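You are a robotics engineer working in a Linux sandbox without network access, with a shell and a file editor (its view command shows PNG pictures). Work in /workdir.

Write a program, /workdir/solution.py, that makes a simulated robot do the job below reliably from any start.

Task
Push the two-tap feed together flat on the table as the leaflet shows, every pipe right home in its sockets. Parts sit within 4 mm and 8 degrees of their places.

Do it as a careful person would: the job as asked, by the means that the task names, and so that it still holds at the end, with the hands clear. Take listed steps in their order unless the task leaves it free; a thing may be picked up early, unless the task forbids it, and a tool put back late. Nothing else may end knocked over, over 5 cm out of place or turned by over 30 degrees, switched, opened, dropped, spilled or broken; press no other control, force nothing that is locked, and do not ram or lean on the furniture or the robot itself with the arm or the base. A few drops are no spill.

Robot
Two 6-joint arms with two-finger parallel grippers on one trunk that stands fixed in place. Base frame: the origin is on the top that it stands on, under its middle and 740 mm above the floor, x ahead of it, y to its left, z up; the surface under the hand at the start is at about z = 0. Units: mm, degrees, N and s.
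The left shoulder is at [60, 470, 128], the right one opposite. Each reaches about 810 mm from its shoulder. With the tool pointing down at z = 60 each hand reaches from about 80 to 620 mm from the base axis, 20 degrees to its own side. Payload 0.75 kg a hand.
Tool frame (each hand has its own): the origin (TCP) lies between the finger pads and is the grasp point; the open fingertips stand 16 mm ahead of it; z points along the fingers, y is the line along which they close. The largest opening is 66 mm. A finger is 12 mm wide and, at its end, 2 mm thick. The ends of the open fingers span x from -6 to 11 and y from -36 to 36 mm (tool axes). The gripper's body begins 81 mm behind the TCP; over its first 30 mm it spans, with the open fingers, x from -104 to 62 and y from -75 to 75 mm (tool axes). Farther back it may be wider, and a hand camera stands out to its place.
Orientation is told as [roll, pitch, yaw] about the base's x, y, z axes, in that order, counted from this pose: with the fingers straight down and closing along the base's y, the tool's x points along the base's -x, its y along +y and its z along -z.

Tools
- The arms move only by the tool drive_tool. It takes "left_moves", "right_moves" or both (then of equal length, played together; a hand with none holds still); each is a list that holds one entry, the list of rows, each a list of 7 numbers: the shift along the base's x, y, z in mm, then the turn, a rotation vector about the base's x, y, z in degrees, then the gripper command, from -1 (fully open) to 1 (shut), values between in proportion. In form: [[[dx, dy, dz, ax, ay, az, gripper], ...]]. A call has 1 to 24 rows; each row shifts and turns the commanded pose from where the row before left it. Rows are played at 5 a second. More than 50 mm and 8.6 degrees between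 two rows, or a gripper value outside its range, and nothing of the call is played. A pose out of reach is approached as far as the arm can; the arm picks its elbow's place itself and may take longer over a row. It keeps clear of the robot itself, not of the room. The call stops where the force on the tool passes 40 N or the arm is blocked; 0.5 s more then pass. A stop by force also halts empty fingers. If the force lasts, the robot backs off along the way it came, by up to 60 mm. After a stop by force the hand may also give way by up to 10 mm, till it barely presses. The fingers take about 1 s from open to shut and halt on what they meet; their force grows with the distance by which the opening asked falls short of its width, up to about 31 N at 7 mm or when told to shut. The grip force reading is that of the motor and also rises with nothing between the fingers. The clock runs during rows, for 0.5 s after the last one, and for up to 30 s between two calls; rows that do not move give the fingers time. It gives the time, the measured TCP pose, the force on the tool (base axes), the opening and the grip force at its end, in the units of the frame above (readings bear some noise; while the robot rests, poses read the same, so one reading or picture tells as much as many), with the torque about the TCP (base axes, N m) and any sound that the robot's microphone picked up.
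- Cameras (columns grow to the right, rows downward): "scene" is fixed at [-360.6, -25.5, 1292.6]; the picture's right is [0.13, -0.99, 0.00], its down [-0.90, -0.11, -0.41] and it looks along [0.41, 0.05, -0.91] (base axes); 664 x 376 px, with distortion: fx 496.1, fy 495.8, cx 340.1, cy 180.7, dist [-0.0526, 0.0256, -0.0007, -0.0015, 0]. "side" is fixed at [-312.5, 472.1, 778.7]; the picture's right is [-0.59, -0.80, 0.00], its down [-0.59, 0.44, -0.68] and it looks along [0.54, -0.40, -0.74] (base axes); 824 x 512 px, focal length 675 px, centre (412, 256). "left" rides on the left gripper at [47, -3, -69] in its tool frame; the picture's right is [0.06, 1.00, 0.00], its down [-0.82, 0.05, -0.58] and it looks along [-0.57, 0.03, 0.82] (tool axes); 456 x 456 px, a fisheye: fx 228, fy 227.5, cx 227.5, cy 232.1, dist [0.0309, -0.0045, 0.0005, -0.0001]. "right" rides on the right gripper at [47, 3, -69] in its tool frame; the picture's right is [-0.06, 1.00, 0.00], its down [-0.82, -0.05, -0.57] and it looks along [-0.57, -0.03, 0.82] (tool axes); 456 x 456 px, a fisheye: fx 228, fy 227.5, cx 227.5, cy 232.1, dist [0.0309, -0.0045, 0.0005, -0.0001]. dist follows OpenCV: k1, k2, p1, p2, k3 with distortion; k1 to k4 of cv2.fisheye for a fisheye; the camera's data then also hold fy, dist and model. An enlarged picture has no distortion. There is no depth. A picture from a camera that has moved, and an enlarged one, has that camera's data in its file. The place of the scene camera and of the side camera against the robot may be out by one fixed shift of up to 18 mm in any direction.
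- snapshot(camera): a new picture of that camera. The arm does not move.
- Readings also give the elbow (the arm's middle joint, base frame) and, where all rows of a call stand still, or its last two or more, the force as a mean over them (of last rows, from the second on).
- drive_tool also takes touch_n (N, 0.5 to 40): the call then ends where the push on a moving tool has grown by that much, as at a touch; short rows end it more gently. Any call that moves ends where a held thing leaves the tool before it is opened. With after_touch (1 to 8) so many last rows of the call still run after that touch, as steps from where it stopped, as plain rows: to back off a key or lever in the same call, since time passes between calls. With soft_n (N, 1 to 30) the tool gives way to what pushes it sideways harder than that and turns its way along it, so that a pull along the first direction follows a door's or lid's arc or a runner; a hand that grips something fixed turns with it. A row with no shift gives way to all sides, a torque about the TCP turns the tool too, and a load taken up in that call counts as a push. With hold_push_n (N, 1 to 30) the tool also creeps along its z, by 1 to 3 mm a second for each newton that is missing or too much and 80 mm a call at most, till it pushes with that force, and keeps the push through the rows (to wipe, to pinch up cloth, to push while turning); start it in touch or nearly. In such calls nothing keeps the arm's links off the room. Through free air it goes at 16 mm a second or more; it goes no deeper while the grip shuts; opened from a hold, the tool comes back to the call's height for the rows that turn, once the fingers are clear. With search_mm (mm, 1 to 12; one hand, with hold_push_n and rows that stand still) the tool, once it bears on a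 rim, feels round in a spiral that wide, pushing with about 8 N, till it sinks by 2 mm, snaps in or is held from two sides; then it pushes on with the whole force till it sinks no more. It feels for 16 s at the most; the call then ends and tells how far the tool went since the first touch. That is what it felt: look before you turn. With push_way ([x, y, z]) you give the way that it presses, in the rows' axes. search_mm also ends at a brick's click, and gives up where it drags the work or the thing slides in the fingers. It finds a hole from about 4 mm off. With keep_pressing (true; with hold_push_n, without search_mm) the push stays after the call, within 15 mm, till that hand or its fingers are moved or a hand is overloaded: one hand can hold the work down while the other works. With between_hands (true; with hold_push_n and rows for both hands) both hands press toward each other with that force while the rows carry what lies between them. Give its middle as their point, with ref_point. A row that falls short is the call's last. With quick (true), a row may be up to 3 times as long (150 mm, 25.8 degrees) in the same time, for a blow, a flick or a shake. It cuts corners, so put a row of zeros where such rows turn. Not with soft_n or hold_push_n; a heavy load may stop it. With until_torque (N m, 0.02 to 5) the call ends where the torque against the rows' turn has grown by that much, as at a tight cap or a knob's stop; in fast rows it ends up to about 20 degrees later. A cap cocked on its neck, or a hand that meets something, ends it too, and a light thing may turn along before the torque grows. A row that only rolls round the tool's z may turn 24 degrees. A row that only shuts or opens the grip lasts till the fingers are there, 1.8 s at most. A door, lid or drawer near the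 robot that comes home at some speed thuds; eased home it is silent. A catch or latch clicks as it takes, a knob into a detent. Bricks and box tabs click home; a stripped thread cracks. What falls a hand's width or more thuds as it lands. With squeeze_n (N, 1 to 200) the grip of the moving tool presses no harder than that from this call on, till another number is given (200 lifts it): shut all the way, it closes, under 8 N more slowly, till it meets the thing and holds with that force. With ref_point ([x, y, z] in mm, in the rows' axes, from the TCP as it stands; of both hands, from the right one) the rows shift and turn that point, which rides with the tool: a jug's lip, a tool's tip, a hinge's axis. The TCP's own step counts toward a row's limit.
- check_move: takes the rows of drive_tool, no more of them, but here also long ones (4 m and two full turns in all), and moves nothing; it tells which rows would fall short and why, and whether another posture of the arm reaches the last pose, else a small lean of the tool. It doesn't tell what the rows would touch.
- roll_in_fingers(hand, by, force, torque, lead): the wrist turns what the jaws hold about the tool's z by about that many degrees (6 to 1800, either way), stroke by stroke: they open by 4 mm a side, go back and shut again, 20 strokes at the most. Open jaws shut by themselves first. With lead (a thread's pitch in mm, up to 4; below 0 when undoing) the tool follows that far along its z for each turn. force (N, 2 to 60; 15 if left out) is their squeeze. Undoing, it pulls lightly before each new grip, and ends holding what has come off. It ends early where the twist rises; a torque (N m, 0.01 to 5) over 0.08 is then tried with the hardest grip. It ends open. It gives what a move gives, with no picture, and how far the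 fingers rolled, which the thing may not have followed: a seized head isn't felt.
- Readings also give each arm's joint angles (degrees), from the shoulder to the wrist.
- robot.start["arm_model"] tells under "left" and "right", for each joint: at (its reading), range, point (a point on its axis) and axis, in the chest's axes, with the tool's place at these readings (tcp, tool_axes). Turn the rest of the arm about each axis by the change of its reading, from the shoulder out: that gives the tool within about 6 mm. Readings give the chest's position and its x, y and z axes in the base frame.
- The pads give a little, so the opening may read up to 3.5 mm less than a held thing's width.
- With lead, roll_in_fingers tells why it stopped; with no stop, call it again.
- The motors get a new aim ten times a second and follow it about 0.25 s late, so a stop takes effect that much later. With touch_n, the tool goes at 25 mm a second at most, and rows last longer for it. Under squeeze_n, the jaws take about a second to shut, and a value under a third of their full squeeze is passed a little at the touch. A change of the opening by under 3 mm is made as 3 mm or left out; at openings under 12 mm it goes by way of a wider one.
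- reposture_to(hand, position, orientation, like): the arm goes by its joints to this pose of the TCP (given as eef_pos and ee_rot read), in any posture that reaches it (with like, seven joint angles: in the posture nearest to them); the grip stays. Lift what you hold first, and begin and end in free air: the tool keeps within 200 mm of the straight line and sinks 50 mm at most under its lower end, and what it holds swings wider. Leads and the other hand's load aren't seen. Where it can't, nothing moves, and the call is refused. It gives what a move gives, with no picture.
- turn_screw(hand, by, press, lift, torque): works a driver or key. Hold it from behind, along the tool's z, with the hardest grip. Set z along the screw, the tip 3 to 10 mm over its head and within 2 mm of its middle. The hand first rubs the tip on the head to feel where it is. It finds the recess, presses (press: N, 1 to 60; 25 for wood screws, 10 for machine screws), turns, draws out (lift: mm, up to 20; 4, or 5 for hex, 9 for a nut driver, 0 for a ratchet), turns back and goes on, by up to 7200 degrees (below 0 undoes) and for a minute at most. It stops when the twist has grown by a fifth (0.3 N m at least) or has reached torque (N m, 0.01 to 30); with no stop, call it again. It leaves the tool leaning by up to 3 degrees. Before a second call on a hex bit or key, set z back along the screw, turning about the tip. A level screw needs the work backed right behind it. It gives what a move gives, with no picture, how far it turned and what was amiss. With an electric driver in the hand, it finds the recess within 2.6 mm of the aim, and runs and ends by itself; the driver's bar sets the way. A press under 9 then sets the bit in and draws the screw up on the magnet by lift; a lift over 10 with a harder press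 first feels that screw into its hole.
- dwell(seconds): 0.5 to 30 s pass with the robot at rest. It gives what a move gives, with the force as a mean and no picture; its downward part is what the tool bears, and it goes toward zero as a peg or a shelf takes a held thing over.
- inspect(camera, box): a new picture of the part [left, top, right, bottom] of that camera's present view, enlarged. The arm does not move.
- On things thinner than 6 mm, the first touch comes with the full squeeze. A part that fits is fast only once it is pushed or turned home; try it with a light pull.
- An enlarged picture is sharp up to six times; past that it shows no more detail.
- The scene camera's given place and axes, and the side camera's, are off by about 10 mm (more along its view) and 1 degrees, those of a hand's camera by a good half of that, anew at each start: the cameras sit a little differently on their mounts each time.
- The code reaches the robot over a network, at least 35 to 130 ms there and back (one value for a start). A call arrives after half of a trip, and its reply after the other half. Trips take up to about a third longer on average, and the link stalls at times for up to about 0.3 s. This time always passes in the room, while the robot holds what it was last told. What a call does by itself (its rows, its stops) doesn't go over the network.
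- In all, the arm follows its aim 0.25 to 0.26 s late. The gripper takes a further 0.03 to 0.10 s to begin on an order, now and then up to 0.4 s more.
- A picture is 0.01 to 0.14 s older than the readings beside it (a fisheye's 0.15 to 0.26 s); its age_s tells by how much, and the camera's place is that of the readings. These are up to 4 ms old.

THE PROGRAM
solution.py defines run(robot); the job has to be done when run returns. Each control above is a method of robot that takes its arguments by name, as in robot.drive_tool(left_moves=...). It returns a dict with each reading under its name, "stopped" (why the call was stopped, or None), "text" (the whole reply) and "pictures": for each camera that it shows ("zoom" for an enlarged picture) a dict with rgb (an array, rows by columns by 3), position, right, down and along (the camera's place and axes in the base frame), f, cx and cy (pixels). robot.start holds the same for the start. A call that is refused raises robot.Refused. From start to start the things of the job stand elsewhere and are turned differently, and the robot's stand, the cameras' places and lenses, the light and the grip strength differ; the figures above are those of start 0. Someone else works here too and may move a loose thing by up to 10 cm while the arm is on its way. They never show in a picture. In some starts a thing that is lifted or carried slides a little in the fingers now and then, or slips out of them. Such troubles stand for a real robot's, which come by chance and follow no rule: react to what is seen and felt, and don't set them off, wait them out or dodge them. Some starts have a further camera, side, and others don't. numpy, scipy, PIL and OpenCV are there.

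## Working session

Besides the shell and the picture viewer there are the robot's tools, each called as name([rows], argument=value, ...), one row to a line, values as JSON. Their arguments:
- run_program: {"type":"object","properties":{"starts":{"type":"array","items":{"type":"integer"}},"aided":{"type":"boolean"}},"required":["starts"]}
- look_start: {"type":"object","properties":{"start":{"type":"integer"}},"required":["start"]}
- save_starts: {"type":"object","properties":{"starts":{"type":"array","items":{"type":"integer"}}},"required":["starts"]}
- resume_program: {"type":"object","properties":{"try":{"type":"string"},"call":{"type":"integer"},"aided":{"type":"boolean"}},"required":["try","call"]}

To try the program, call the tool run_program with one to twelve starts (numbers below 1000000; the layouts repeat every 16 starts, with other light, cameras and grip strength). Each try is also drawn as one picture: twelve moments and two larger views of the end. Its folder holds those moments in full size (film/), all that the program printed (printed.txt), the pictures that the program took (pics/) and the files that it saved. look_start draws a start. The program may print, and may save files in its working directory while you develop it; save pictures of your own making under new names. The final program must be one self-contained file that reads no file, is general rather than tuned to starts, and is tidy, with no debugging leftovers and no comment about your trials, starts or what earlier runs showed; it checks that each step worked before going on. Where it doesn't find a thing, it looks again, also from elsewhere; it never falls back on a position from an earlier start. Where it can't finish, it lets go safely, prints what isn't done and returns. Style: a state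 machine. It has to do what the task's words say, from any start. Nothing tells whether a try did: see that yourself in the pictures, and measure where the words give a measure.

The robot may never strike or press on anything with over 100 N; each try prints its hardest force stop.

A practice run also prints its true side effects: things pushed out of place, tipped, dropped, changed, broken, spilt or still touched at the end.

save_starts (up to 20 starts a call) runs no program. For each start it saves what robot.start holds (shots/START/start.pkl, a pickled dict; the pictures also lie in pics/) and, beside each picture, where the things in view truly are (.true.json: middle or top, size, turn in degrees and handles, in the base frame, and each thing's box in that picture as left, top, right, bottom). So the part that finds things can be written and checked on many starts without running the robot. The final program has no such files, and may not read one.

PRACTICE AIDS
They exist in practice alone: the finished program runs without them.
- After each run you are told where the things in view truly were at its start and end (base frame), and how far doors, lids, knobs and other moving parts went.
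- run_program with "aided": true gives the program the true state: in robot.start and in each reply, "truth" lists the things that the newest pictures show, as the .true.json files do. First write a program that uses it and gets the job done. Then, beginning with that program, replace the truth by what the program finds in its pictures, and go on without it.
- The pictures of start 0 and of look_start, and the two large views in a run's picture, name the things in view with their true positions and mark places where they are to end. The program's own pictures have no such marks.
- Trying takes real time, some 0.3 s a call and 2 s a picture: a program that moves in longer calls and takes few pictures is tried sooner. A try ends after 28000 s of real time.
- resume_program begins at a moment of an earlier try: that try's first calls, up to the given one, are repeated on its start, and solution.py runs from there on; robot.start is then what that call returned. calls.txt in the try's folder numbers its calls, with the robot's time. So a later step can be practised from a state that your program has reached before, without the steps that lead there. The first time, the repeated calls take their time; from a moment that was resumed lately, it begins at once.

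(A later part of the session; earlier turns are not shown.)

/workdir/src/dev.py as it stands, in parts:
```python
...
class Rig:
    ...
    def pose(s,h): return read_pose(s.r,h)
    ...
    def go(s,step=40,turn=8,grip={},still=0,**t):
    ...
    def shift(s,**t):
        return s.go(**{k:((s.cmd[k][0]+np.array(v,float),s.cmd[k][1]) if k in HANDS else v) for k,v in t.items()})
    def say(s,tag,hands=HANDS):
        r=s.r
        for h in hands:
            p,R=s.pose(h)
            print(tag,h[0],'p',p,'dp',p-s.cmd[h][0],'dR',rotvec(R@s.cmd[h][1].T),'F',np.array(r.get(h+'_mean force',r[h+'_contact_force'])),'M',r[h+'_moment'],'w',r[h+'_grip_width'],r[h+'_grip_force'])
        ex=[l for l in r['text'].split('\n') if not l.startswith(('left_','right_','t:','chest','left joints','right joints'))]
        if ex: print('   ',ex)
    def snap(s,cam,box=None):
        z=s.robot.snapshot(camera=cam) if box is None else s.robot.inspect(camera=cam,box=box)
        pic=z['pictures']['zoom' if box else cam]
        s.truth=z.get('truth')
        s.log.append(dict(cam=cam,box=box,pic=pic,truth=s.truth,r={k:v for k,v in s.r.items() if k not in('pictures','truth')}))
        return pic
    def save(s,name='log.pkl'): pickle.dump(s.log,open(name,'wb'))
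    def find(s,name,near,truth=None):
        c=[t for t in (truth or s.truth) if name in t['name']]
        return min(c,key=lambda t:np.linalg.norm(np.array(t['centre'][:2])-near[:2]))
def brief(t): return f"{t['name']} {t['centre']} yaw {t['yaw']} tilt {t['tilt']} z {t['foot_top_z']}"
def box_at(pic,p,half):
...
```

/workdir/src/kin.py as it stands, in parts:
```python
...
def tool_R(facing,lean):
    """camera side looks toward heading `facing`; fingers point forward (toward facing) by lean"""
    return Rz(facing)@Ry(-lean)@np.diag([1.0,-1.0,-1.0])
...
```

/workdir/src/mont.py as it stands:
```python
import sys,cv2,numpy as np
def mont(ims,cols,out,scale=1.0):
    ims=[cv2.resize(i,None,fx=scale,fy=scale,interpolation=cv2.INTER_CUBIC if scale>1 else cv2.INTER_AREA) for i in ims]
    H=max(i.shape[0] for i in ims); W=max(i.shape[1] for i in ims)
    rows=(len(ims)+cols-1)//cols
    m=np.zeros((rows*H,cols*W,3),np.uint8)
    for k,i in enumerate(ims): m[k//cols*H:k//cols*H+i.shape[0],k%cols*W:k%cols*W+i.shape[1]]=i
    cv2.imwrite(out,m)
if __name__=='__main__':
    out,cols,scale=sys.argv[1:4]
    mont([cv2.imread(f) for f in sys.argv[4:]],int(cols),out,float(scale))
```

```bash
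cd /workdir; head -34 runs/005_start15/printed.txt | cut -c1-150; python3 - <<'E'
import sys; sys.path.insert(0,'/workdir/src')
from mont import *; import pickle
L=pickle.load(open('/workdir/runs/005_start15/log.pkl','rb'))
print([(i,l['cam'],l['box']) for i,l in enumerate(L)])
g=lambda i:L[i]['pic']['rgb'][...,::-1]
mont([g(i) for i in (4,6,12,14,5,7,13,15)],4,'/workdir/tmp/a.png')
mont([g(-1)],1,'/workdir/tmp/b.png')
E
```

```text
a l p [250.5  58.8  68.1] dp [ 0.5  3.2 -1.9] dR [ 0.5 -0.9 -0.1] F [-4.   6.   0.5] M [-0.11, -0.12, 0.03] w 66.0 0.1
a r p [ 343.  -168.5   72.4] dp [-0.8 -2.2  2.4] dR [ 0.3  0.  -0.3] F [0.4 0.1 1.7] M [-0.1, 0.04, 0.02] w 66.0 0.0
b l p [251.3  56.6  39.5] dp [2.5 2.4 1.7] dR [ 0.3 -0.7  0.1] F [ 0.1 -0.3  2.9] M [0.16, 0.03, -0.09] w 66.0 0.1
b r p [ 342.4 -167.3   37.9] dp [-2.5 -3.3  1.2] dR [ 0.3  0.1 -0.1] F [-0.6  0.5  2.4] M [-0.1, 0.05, 0.06] w 66.0 0.1
down l p [251.4  56.   37. ] dp [2.6 1.8 2.2] dR [ 0.2 -0.8  0.1] F [ 0.4 -0.7  1.8] M [0.13, 0.03, -0.03] w 66.0 0.1
down l p [251.3  56.2  33.6] dp [2.5 2.  1.8] dR [ 0.2 -0.8  0.2] F [ 0.7 -0.4  2. ] M [0.17, 0.04, -0.04] w 66.0 0.1
down l p [251.4  56.4  29.7] dp [2.6 2.2 0.9] dR [ 0.4 -0.7  0.3] F [ 0.7 -0.7  1.6] M [0.14, 0.02, -0.06] w 66.0 0.0
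down l p [251.1  56.3  27. ] dp [2.3 2.1 1.2] dR [ 0.4 -0.7  0.3] F [ 0.8 -0.8  1.8] M [0.16, 0.04, -0.08] w 66.0 0.1
down l p [251.1  56.3  24.2] dp [2.3 2.1 1.4] dR [ 0.4 -0.7  0.3] F [ 0.2 -0.2  1.9] M [0.18, 0.02, -0.1] w 66.0 0.1
down l p [250.7  56.9  20.9] dp [1.9 2.7 1.1] dR [ 0.4 -0.6  0.2] F [ 0.4 -0.7  1.9] M [0.14, 0.04, -0.05] w 66.0 0.0
down l p [251.1  56.4  19.7] dp [2.3 2.2 2.9] dR [-0.  -0.4 -0.1] F [ 2.2 -2.3  7.6] M [-0.08, 0.15, -0.07] w 65.8 0.0
down l p [251.3  56.2  19.5] dp [2.5 2.  5.7] dR [-0.4 -0.4 -0.5] F [ 1.8 -0.9 11.4] M [-0.11, 0.24, -0.12] w 65.5 0.0
up l p [251.4  56.3  19.5] dp [2.6 2.1 2.7] dR [-0.4 -0.4 -0.5] F [0.7 1.2 8.7] M [-0.28, 0.09, -0.03] w 65.7 0.1
up l p [251.2  56.4  19.6] dp [ 2.4  2.2 -0.2] dR [-0.2 -0.4 -0.1] F [0.3 0.5 5.8] M [-0.3, -0.03, -0.01] w 65.8 0.0
up l p [251.   56.6  19.8] dp [ 2.2  2.4 -3. ] dR [ 0.1 -0.4  0.3] F [ 0.3 -1.1  2.3] M [-0.2, -0.07, 0.03] w 66.0 0.2
up l p [249.9  58.3  20.7] dp [ 1.1  4.1 -5.1] dR [ 0.6 -0.2  0.2] F [-1.5  1.8 -0.5] M [-0.16, -0.03, 0.04] w 66.0 0.1
up l p [249.4  59.4  21.4] dp [ 0.6  5.2 -7.4] dR [ 1.  -0.   0.2] F [-2.1  3.3 -1.3] M [-0.15, -0.07, 0.06] w 66.0 0.2
up l p [248.1  59.5  22.3] dp [-0.7  5.3 -9.5] dR [1.2 0.1 0.2] F [-1.4  2.3 -2.4] M [-0.18, -0.06, 0.03] w 66.0 0.0
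down r p [ 342.6 -166.2   34.6] dp [-2.3 -2.2  0.9] dR [ 0.3  0.1 -0.1] F [-0.6 -0.4  2. ] M [-0.13, 0.03, 0.01] w 66.0 0.1
down r p [ 343.3 -165.7   32.5] dp [-1.6 -1.7  1.8] dR [ 0.4  0.1 -0.1] F [ 0.  -0.   2.2] M [-0.1, 0.04, 0.02] w 66.0 0.0
down r p [ 343.3 -165.6   29.5] dp [-1.6 -1.6  1.8] dR [ 0.4 -0.  -0.1] F [0.7 0.3 2.2] M [-0.11, 0.08, 0.04] w 66.0 0.0
down r p [ 343.4 -165.4   26.5] dp [-1.5 -1.4  1.8] dR [ 0.4 -0.  -0.1] F [0.2 0.3 2.1] M [-0.1, 0.07, 0.02] w 66.0 0.1
down r p [ 343.4 -165.6   23.5] dp [-1.5 -1.6  1.8] dR [ 0.4  0.1 -0.1] F [0.4 0.4 2.1] M [-0.07, 0.07, 0.01] w 66.0 0.1
down r p [ 342.9 -166.1   20.1] dp [-2.  -2.1  1.4] dR [ 0.3  0.1 -0.1] F [-0.1  0.2  1.9] M [-0.12, 0.08, -0.03] w 66.0 0.0
down r p [ 343.4 -165.5   18.2] dp [-1.5 -1.5  2.5] dR [ 0.4  0.1 -0.1] F [0.2 0.4 2.3] M [-0.11, 0.07, -0.02] w 66.0 0.1
down r p [ 343.5 -165.4   15.2] dp [-1.4 -1.4  2.5] dR [ 0.3  0.  -0.1] F [-0.9 -0.7  6. ] M [-0.3, -0.01, -0.02] w 66.0 0.1
down r p [ 343.8 -165.4   15.1] dp [-1.1 -1.4  5.4] dR [ 0.4 -0.  -0.5] F [-2.8 -2.6 13.6] M [-0.68, 0.04, -0.11] w 66.0 0.0
up r p [ 343.8 -165.3   15.1] dp [-1.1 -1.3  2.4] dR [ 0.4 -0.  -0.5] F [-0.6 -0.7 11.1] M [-0.38, -0.02, -0.11] w 66.0 0.1
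up r p [ 343.6 -165.4   15.2] dp [-1.3 -1.4 -0.5] dR [ 0.4  0.1 -0.2] F [0.1 0.7 4.7] M [-0.08, -0.09, -0.02] w 65.8 0.0
up r p [ 342.1 -166.8   15.2] dp [-2.8 -2.8 -3.5] dR [0.1 0.4 0.1] F [ 0.5  0.4 -0.7] M [0.07, -0.11, -0.01] w 66.0 0.1
up r p [ 341.1 -167.9   15.3] dp [-3.8 -3.9 -6.4] dR [-0.3  0.7  0.1] F [ 0.5  0.4 -1.5] M [0.05, -0.12, 0.02] w 66.0 0.1
up r p [ 340.1 -168.9   15.7] dp [-4.8 -4.9 -9. ] dR [-0.6  1.   0.1] F [-0.3 -0.1 -2. ] M [0.08, -0.09, 0.04] w 66.0 0.0
up r p [ 339.5 -169.8   16.1] dp [ -5.4  -5.8 -11.6] dR [-0.8  1.3  0.1] F [ 0.3  0.8 -3.4] M [0.07, -0.1, 0.04] w 66.0 0.1
up r p [ 339.1 -169.8   18.6] dp [ -5.8  -5.8 -12.1] dR [-0.9  1.3  0.1] F [ 0.3  0.2 -3.6] M [0.07, -0.1, 0.02] w 66.0 0.1
[(0, 'left', None), (1, 'right', None), (2, 'left', None), (3, 'right', None), (4, 'left', None), (5, 'right', None), (6, 'left', None), (7, 'right', None), (8, 'side', None), (9, 'side', None), (10, 'side', None), (11, 'side', None), (12, 'left', None), (13, 'right', None), (14, 'left', [140, 40, 320, 220]), (15, 'right', [140, 0, 320, 180]), (16, 'side', [414, 253, 487, 298])]
```

View /workdir/tmp/a.png

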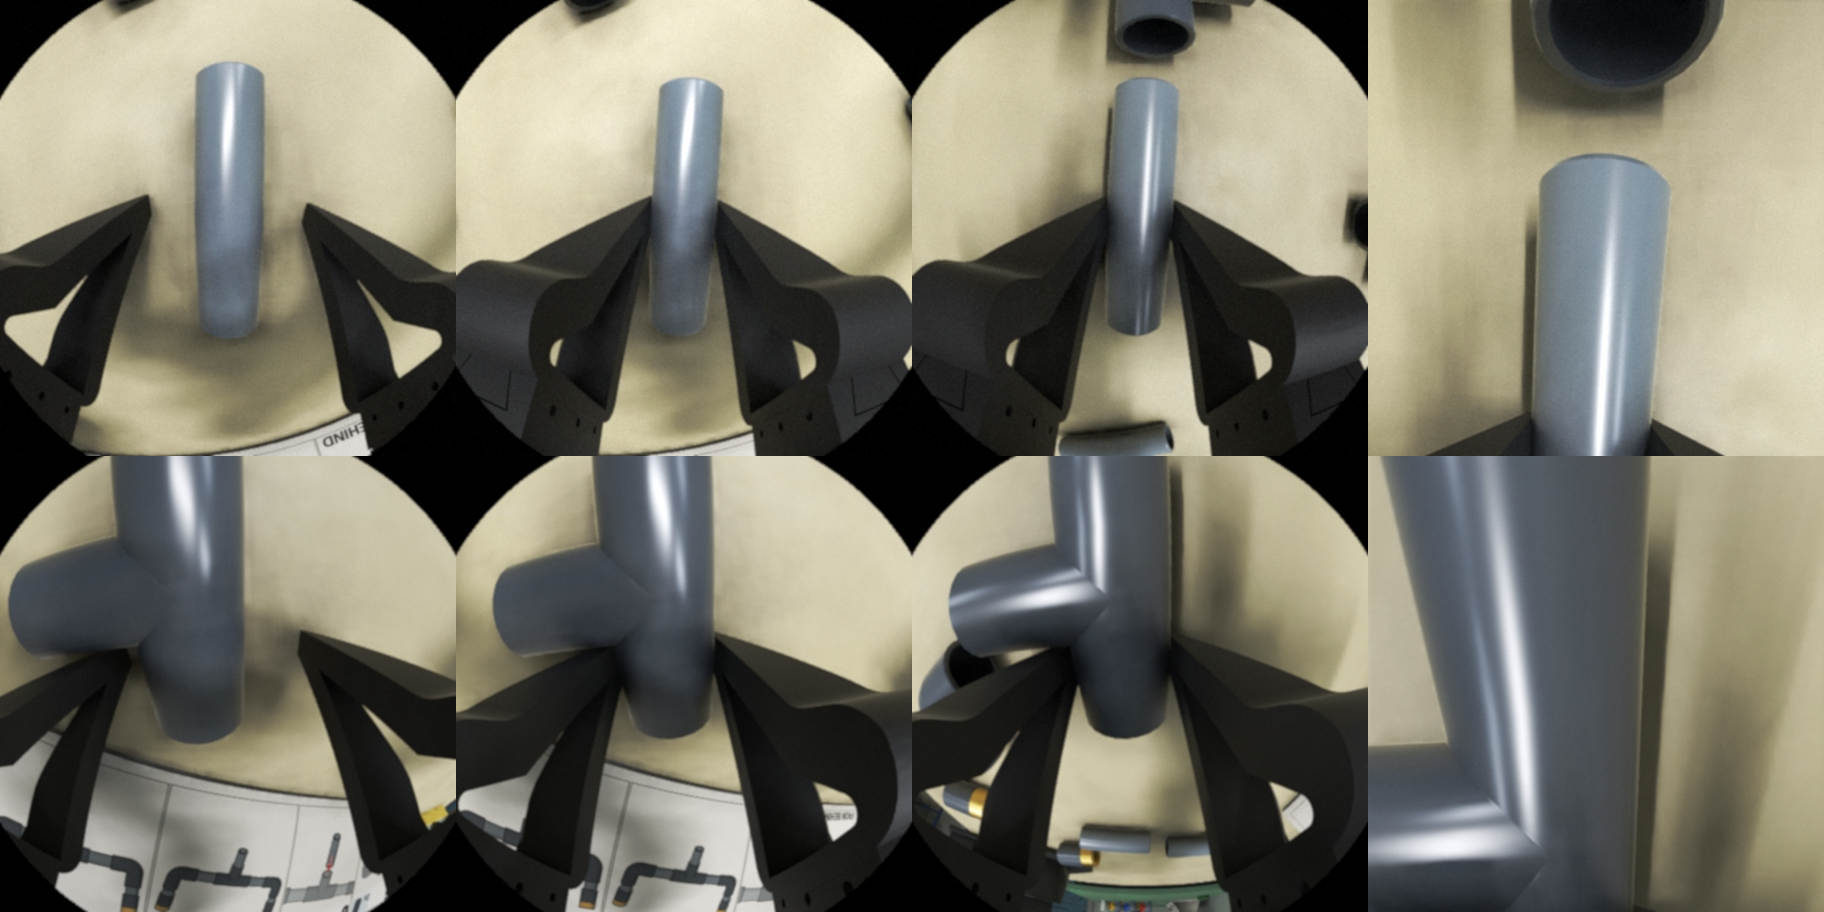

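View /workdir/tmp/b.png

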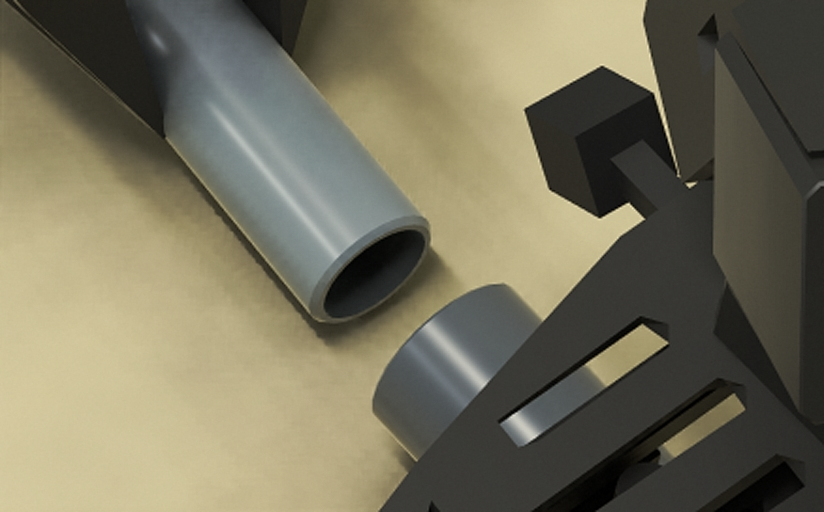

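```bash
cd /workdir; cat > solution.py <<'E'
import sys; sys.path.insert(0,'/workdir/src')
from dev import *
def run(robot):
    g=Rig(robot,{'left':1,'right':1})
    g.cmd={'left':(np.array([260,75,26.]),tool_R(270,25)),'right':(np.array([260,-80,24.]),tool_R(90,0))}
    L=np.array([260,75,0.]); R=np.array([260,-80,0.])
    g.snap('side')
    def st(tag):
        r=g.r; a=g.find('long',L,r['truth']); b=g.find('tee',R,r['truth'])
        F=lambda h:np.array(r.get(h+'_mean force',r[h+'_contact_force']))
        print(tag,'L',g.pose('left')[0],F('left'),'R',g.pose('right')[0],F('right'),'|',a['centre'],a['yaw'],a['tilt'],b['centre'],b['yaw'],b['tilt'],b['foot_top_z'],'d',a['centre'][1]-b['centre'][1])
        ex=[l for l in r['text'].split('\n') if not l.startswith(('left_','right_','t:','chest','left joints','right joints'))]
        if ex: print('   ',ex)
    g.go(right=(np.array([262,-80,19.]),tool_R(90,2)),left=(np.array([256,70,27.]),tool_R(268,25))); st('al')
    g.shift(left=[0,-7,0],right=[0,7,0],step=4); st('al')
    g.snap('left',[140,40,320,220]); g.snap('side',[414, 253, 487, 298])
    for i in range(26):
        g.shift(left=[0,-2,0],right=[0,2,0],still=2); st(i)
        if i%4==3: g.snap('left')
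        if g.r['stopped']: break
    g.snap('left');g.snap('side',[414, 253, 487, 298])
    g.save()
E
```

```text
(no output)
```

resume_program(try="005_start15", call=55, aided=true)

```text
start 15: the program ran to its end; ended at 89 s after 39 calls; force stops 0; side effects: br tee is still touched; br arm is still touched; picture: runs/006_start15/film.png
truly, at the start (base frame, mm): feed tee middle [322.0, -193.0, 16.0], turned -155.0 degrees; long pipe middle [241.0, 60.0, 13.0], turned -116.0 degrees; feed elbow middle [91.0, 82.0, 16.0], turned 2.0 degrees; short pipe middle [230.0, -282.0, 13.0], turned -95.0 degrees; brass-ended socket middle [89.0, -222.0, 16.0], turned -104.0 degrees; long pipe middle [277.0, 261.0, 13.0], turned -66.0 degrees; feed elbow middle [163.0, -108.0, 16.0], turned -63.0 degrees; short pipe middle [319.0, -309.0, 13.0], turned -95.0 degrees; brass-ended socket middle [177.0, -346.0, 16.0], turned -78.0 degrees; short pipe middle [6.0, -171.0, 13.0], turned -146.0 degrees; folding rule middle [538.0, 420.0, 17.0], turned -78.0 degrees; two-tap feed leaflet middle [524.0, -64.0, 133.0], turned -95.0 degrees
truly, at the end (base frame, mm): feed tee middle [263.0, -21.0, 16.0], turned 89.0 degrees; long pipe middle [278.0, 74.0, 15.0], turned -3.0 degrees; feed elbow middle [91.0, 82.0, 16.0], turned 2.0 degrees; short pipe middle [230.0, -282.0, 13.0], turned -95.0 degrees; brass-ended socket middle [89.0, -222.0, 16.0], turned -104.0 degrees; long pipe middle [277.0, 261.0, 13.0], turned -66.0 degrees; feed elbow middle [163.0, -108.0, 16.0], turned -63.0 degrees; short pipe middle [319.0, -309.0, 13.0], turned -95.0 degrees; brass-ended socket middle [177.0, -346.0, 16.0], turned -78.0 degrees; short pipe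 middle [6.0, -171.0, 13.0], turned -146.0 degrees; two-tap feed leaflet middle [524.0, -64.0, 133.0], turned -95.0 degrees
  13.4] | [262.0, 53.0, 13.0] -3.0 90 [249.0, -43.0, 17.0] 90.0 1 [0.0, 33.0] d 96.0
11 L [267.1  60.8  20.7] [-4.5 23.8  7.8] R [272.2 -71.8  17.7] [ -6.3 -28.3  13.6] | [264.0, 54.0, 13.0] -2.0 90 [251.0, -42.0, 16.0] 90.0 1 [0.0, 33.0] d 96.0
12 L [268.5  59.1  19.9] [-3.7 22.4  5.4] R [273.2 -70.4  17.6] [ -5.8 -26.9  12.8] | [266.0, 56.0, 13.0] -2.0 90 [252.0, -40.0, 16.0] 90.0 1 [0.0, 33.0] d 96.0
13 L [270.2  57.6  19.1] [-3.5 22.1  4.4] R [274.5 -67.9  17.5] [ -5.2 -25.4  11.9] | [267.0, 58.0, 13.0] -1.0 89 [254.0, -38.0, 16.0] 89.0 0 [0.0, 32.0] d 96.0
14 L [271.   56.8  18.5] [-2.7 21.8  4.8] R [275.3 -66.4  17.3] [ -5.1 -26.4  12.4] | [268.0, 60.0, 13.0] -1.0 90 [255.0, -36.0, 16.0] 89.0 0 [0.0, 32.0] d 96.0
15 L [272.3  55.   18.1] [-3.1 22.3  4. ] R [276.3 -64.7  17.2] [ -4.8 -26.2  12.3] | [269.0, 61.0, 14.0] -2.0 89 [255.0, -34.0, 16.0] 89.0 0 [0.0, 32.0] d 95.0
16 L [273.   54.1  17.5] [-3.  22.6  3.1] R [277.1 -63.2  17.2] [ -4.9 -26.2  10.5] | [270.0, 63.0, 14.0] -2.0 89 [256.0, -33.0, 16.0] 89.0 0 [0.0, 32.0] d 96.0
17 L [273.9  52.9  17. ] [-2.4 22.7  2.8] R [278.1 -61.4  17.4] [ -4.6 -26.7  12. ] | [272.0, 65.0, 14.0] -2.0 89 [257.0, -31.0, 16.0] 89.0 0 [0.0, 32.0] d 96.0
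18 L [274.7  52.   17. ] [-2.5 23.3  2.5] R [278.8 -60.5  17.1] [ -4.3 -26.4  10.5] | [273.0, 66.0, 14.0] -3.0 88 [258.0, -30.0, 16.0] 89.0 0 [0.0, 32.0] d 96.0
19 L [275.4  50.   17.1] [-3.3 24.   3.4] R [279.5 -59.   17. ] [ -4.2 -26.8  10.5] | [274.0, 67.0, 15.0] -4.0 87 [258.0, -29.0, 16.0] 89.0 0 [0.0, 32.0] d 96.0
20 L [275.4  49.9  17.1] [-4.5 27.5  5.7] R [279.7 -58.9  17.1] [ -5.8 -29.6  11.9] | [274.0, 67.0, 15.0] -3.0 88 [259.0, -29.0, 16.0] 89.0 0 [0.0, 32.0] d 96.0
21 L [276.3  48.5  17.1] [-4.8 28.1  6.4] R [280.9 -57.2  17. ] [ -4.9 -29.6  12.2] | [275.0, 68.0, 15.0] -4.0 87 [260.0, -27.0, 16.0] 89.0 0 [0.0, 32.0] d 95.0
22 L [277.2  47.   17.3] [-4.5 29.3  7.5] R [282.  -55.1  17. ] [ -5.2 -29.8  12.2] | [276.0, 71.0, 15.0] -3.0 87 [261.0, -25.0, 16.0] 90.0 0 [0.0, 32.0] d 96.0
23 L [277.6  45.8  17.1] [-5.  31.   8.1] R [282.6 -53.9  17. ] [ -5.1 -30.8  12.5] | [276.0, 72.0, 15.0] -3.0 88 [262.0, -24.0, 16.0] 90.0 0 [0.0, 32.0] d 96.0
24 L [278.8  43.1  17. ] [-4.8 29.3  7. ] R [283.9 -51.4  17. ] [ -4.5 -29.6  12. ] | [278.0, 74.0, 15.0] -3.0 88 [263.0, -21.0, 16.0] 89.0 0 [0.0, 32.0] d 95.0
25 L [278.8  43.1  17. ] [-5.7 33.1  8.6] R [284.  -51.3  17. ] [ -5.8 -34.3  13.3] | [278.0, 74.0, 15.0] -3.0 88 [263.0, -21.0, 16.0] 89.0 0 [0.0, 32.0] d 95.0
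```

```bash
cd /workdir; head -14 runs/006_start15/printed.txt | cut -c1-190; python3 - <<'E'
import sys; sys.path.insert(0,'/workdir/src')
from mont import *; import pickle
L=pickle.load(open('/workdir/runs/006_start15/log.pkl','rb'))
print([(i,l['cam'],l['box']) for i,l in enumerate(L)])
g=lambda i:L[i]['pic']['rgb'][...,::-1]
mont([g(i) for i in (1,3,4,5,6,8)],3,'/workdir/tmp/a.png')
E
```

```text
al L [255.   76.6  24.8] [-2.9  3.6  1.3] R [258.2 -80.8  18.9] [0.4 1.6 3.3] | [251.0, 65.0, 14.0] -5.0 89 [237.0, -51.0, 18.0] 91.0 4 [-1.0, 37.0] d 116.0
al L [254.5  68.4  25.8] [-3.   3.8  0.3] R [260.  -77.7  18.3] [-2.9 -5.1  1.2] | [251.0, 57.0, 15.0] -5.0 89 [238.0, -47.0, 17.0] 91.0 3 [-1.0, 35.0] d 104.0
0 L [254.8  66.2  25. ] [-2.4  4.  -0.3] R [260.5 -75.7  18.4] [-2.4 -5.3  2.7] | [251.0, 55.0, 14.0] -5.0 89 [239.0, -46.0, 17.0] 91.0 3 [-1.0, 35.0] d 101.0
1 L [255.2  64.3  24.9] [-2.2  3.8 -0. ] R [260.9 -74.5  18.1] [-2.6 -5.4  2.2] | [251.0, 53.0, 14.0] -5.0 89 [240.0, -44.0, 17.0] 91.0 3 [-1.0, 35.0] d 97.0
2 L [255.5  64.3  25.1] [-3.2  8.   2.1] R [261.2 -73.9  18.4] [-2.9 -9.2  4.5] | [252.0, 53.0, 14.0] -5.0 89 [240.0, -44.0, 17.0] 91.0 3 [-1.0, 35.0] d 97.0
3 L [256.4  64.7  23.6] [-4.  12.6  4.1] R [261.6 -73.9  18.4] [ -3.7 -12.1   6.5] | [253.0, 53.0, 13.0] -5.0 90 [240.0, -44.0, 17.0] 91.0 3 [-1.0, 35.0] d 97.0
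4 L [256.9  64.7  23.6] [-4.6 14.5  4.8] R [262.3 -73.7  18.3] [ -4.5 -15.2   8.4] | [253.0, 53.0, 13.0] -5.0 90 [241.0, -44.0, 17.0] 92.0 3 [-1.0, 35.0] d 97.0
5 L [258.3  64.   23.3] [-5.1 17.2  7.2] R [263.8 -74.   18.4] [ -4.6 -17.3   9.1] | [255.0, 53.0, 13.0] -4.0 90 [242.0, -44.0, 17.0] 91.0 3 [-1.0, 35.0] d 97.0
6 L [260.1  64.   23.3] [-5.5 20.1  8.7] R [265.6 -74.1  18.1] [ -4.8 -18.9  10.6] | [257.0, 52.0, 13.0] -4.0 90 [244.0, -44.0, 17.0] 91.0 3 [-1.0, 35.0] d 96.0
7 L [260.7  63.8  23.5] [-6.2 22.4 10.3] R [266.8 -74.2  18.2] [ -6.3 -23.3  11.9] | [257.0, 52.0, 13.0] -4.0 90 [245.0, -44.0, 17.0] 91.0 3 [-1.0, 34.0] d 96.0
8 L [263.3  63.2  23. ] [-5.9 23.8 10.7] R [268.6 -74.   18. ] [ -5.7 -23.   12.2] | [260.0, 53.0, 13.0] -3.0 90 [247.0, -44.0, 17.0] 91.0 2 [0.0, 34.0] d 97.0
9 L [264.1  62.2  22.6] [-6.4 24.3 10.6] R [269.3 -73.9  17.9] [ -6.3 -25.9  12.4] | [261.0, 53.0, 13.0] -3.0 90 [248.0, -44.0, 17.0] 91.0 2 [0.0, 34.0] d 97.0
10 L [265.5  61.1  21.7] [-5.7 25.1 10.3] R [270.6 -73.5  18. ] [ -6.2 -27.4  13.4] | [262.0, 53.0, 13.0] -3.0 90 [249.0, -43.0, 17.0] 90.0 1 [0.0, 33.0] d 96.0
11 L [267.1  60.8  20.7] [-4.5 23.8  7.8] R [272.2 -71.8  17.7] [ -6.3 -28.3  13.6] | [264.0, 54.0, 13.0] -2.0 90 [251.0, -42.0, 16.0] 90.0 1 [0.0, 33.0] d 96.0
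[(0, 'side', None), (1, 'left', [140, 40, 320, 220]), (2, 'side', [414, 253, 487, 298]), (3, 'left', None), (4, 'left', None), (5, 'left', None), (6, 'left', None), (7, 'left', None), (8, 'left', None), (9, 'left', None), (10, 'side', [414, 253, 487, 298])]
```

View /workdir/tmp/a.png

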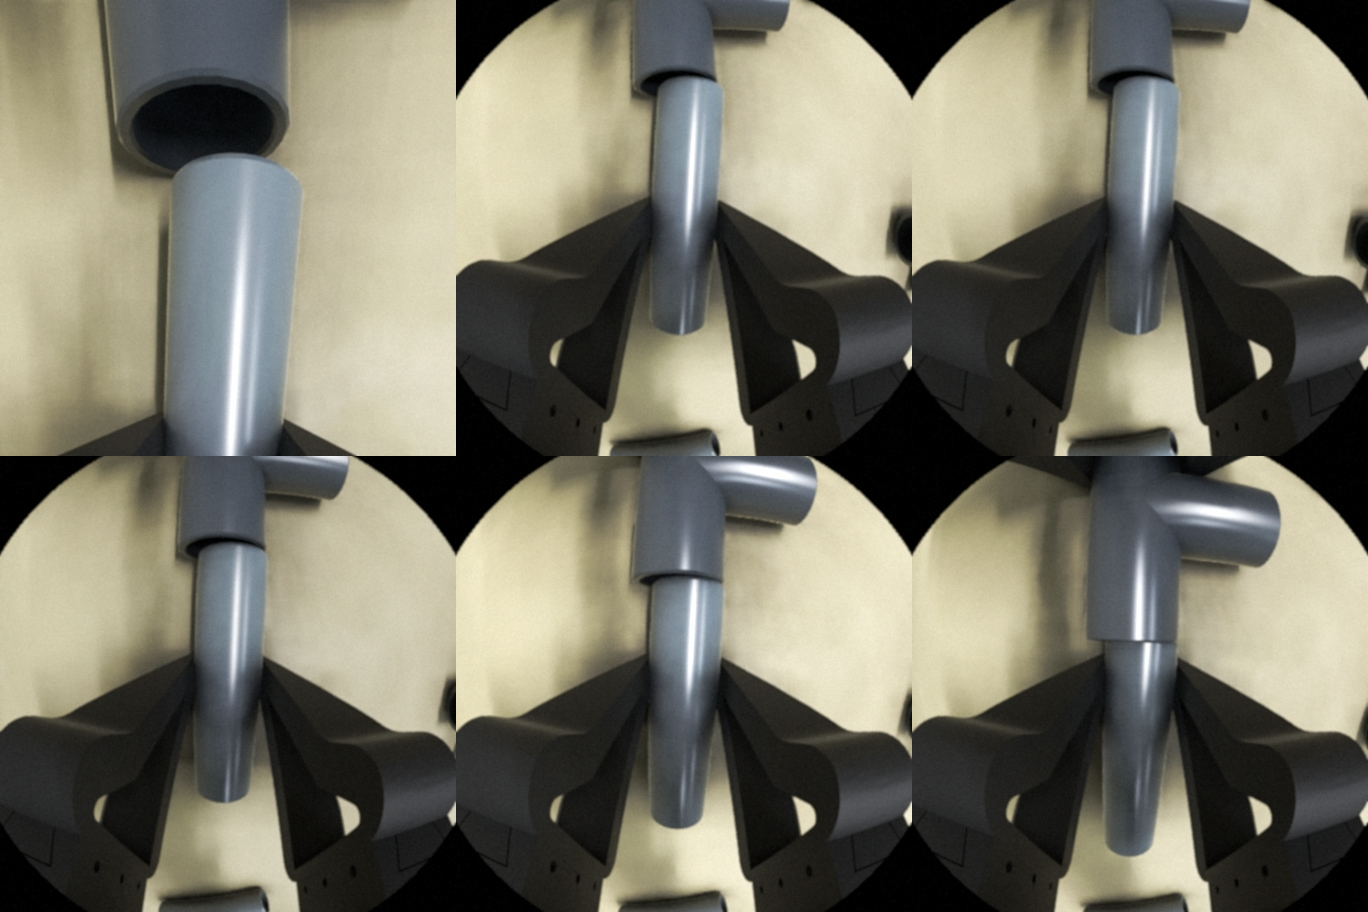

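```bash
cd /workdir
python3 - <<'E'
import sys; sys.path.insert(0,'/workdir/src')
from mont import *; import pickle
np.set_printoptions(precision=2,suppress=True,linewidth=220)
L=pickle.load(open('/workdir/runs/006_start15/log.pkl','rb'))
im=L[1]['pic']['rgb'].astype(np.float32)
for row,a,b in ((300,160,176),(300,286,302),(40,104,120),(40,281,297)):
    print(im[row-3:row+4,a:b].mean(0).T.round())
out=[]
for s in (0,1,5,8,11,14):
    d=pickle.load(open(f'shots/{s}/start.pkl','rb'))
    for c in ('left','right'):
        im=d['pictures'][c]['rgb'].astype(np.float32)
        g=cv2.GaussianBlur(im,(0,0),1.0)
        lr=np.log((g[...,0]+g[...,1])/2+6)-np.log(g[...,2]+6)
        out.append(cv2.applyColorMap(np.clip((lr+0.4)*220,0,255).astype(np.uint8),cv2.COLORMAP_JET))
mont(out,4,'tmp/a.png',0.8)
E
```

```text
[[ 72.  66.  63.  63.  62.  64.  87. 119. 131. 124. 115. 111. 109. 110. 111. 111.]
 [ 69.  64.  62.  62.  61.  62.  84. 118. 130. 124. 117. 114. 113. 114. 115. 116.]
 [ 56.  52.  49.  49.  47.  48.  68.  98. 111. 108. 105. 105. 106. 109. 111. 114.]]
[[146. 147. 148. 152. 156. 162. 172. 186. 190. 188. 186. 186. 188. 191. 194. 194.]
 [157. 158. 158. 160. 165. 168. 175. 185. 186. 182. 180. 180. 181. 185. 187. 187.]
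 [161. 162. 160. 160. 162. 161. 164. 169. 166. 158. 154. 154. 156. 158. 161. 161.]]
[[ 67.  66.  71. 101. 131. 133. 117. 104.  98.  94.  93.  90.  89.  89.  88.  87.]
 [ 65.  63.  69.  98. 125. 128. 114. 102.  98.  94.  93.  92.  91.  91.  90.  89.]
 [ 51.  48.  50.  75. 101. 105.  95.  87.  86.  85.  85.  85.  85.  85.  86.  85.]]
[[ 97. 100. 104. 109. 116. 124. 137. 153. 160. 156. 149. 144. 142. 145. 147. 150.]
 [101. 103. 107. 111. 117. 124. 135. 148. 153. 149. 141. 137. 134. 137. 139. 141.]
 [102. 101. 103. 105. 108. 110. 117. 128. 130. 123. 114. 110. 107. 111. 112. 114.]]
```

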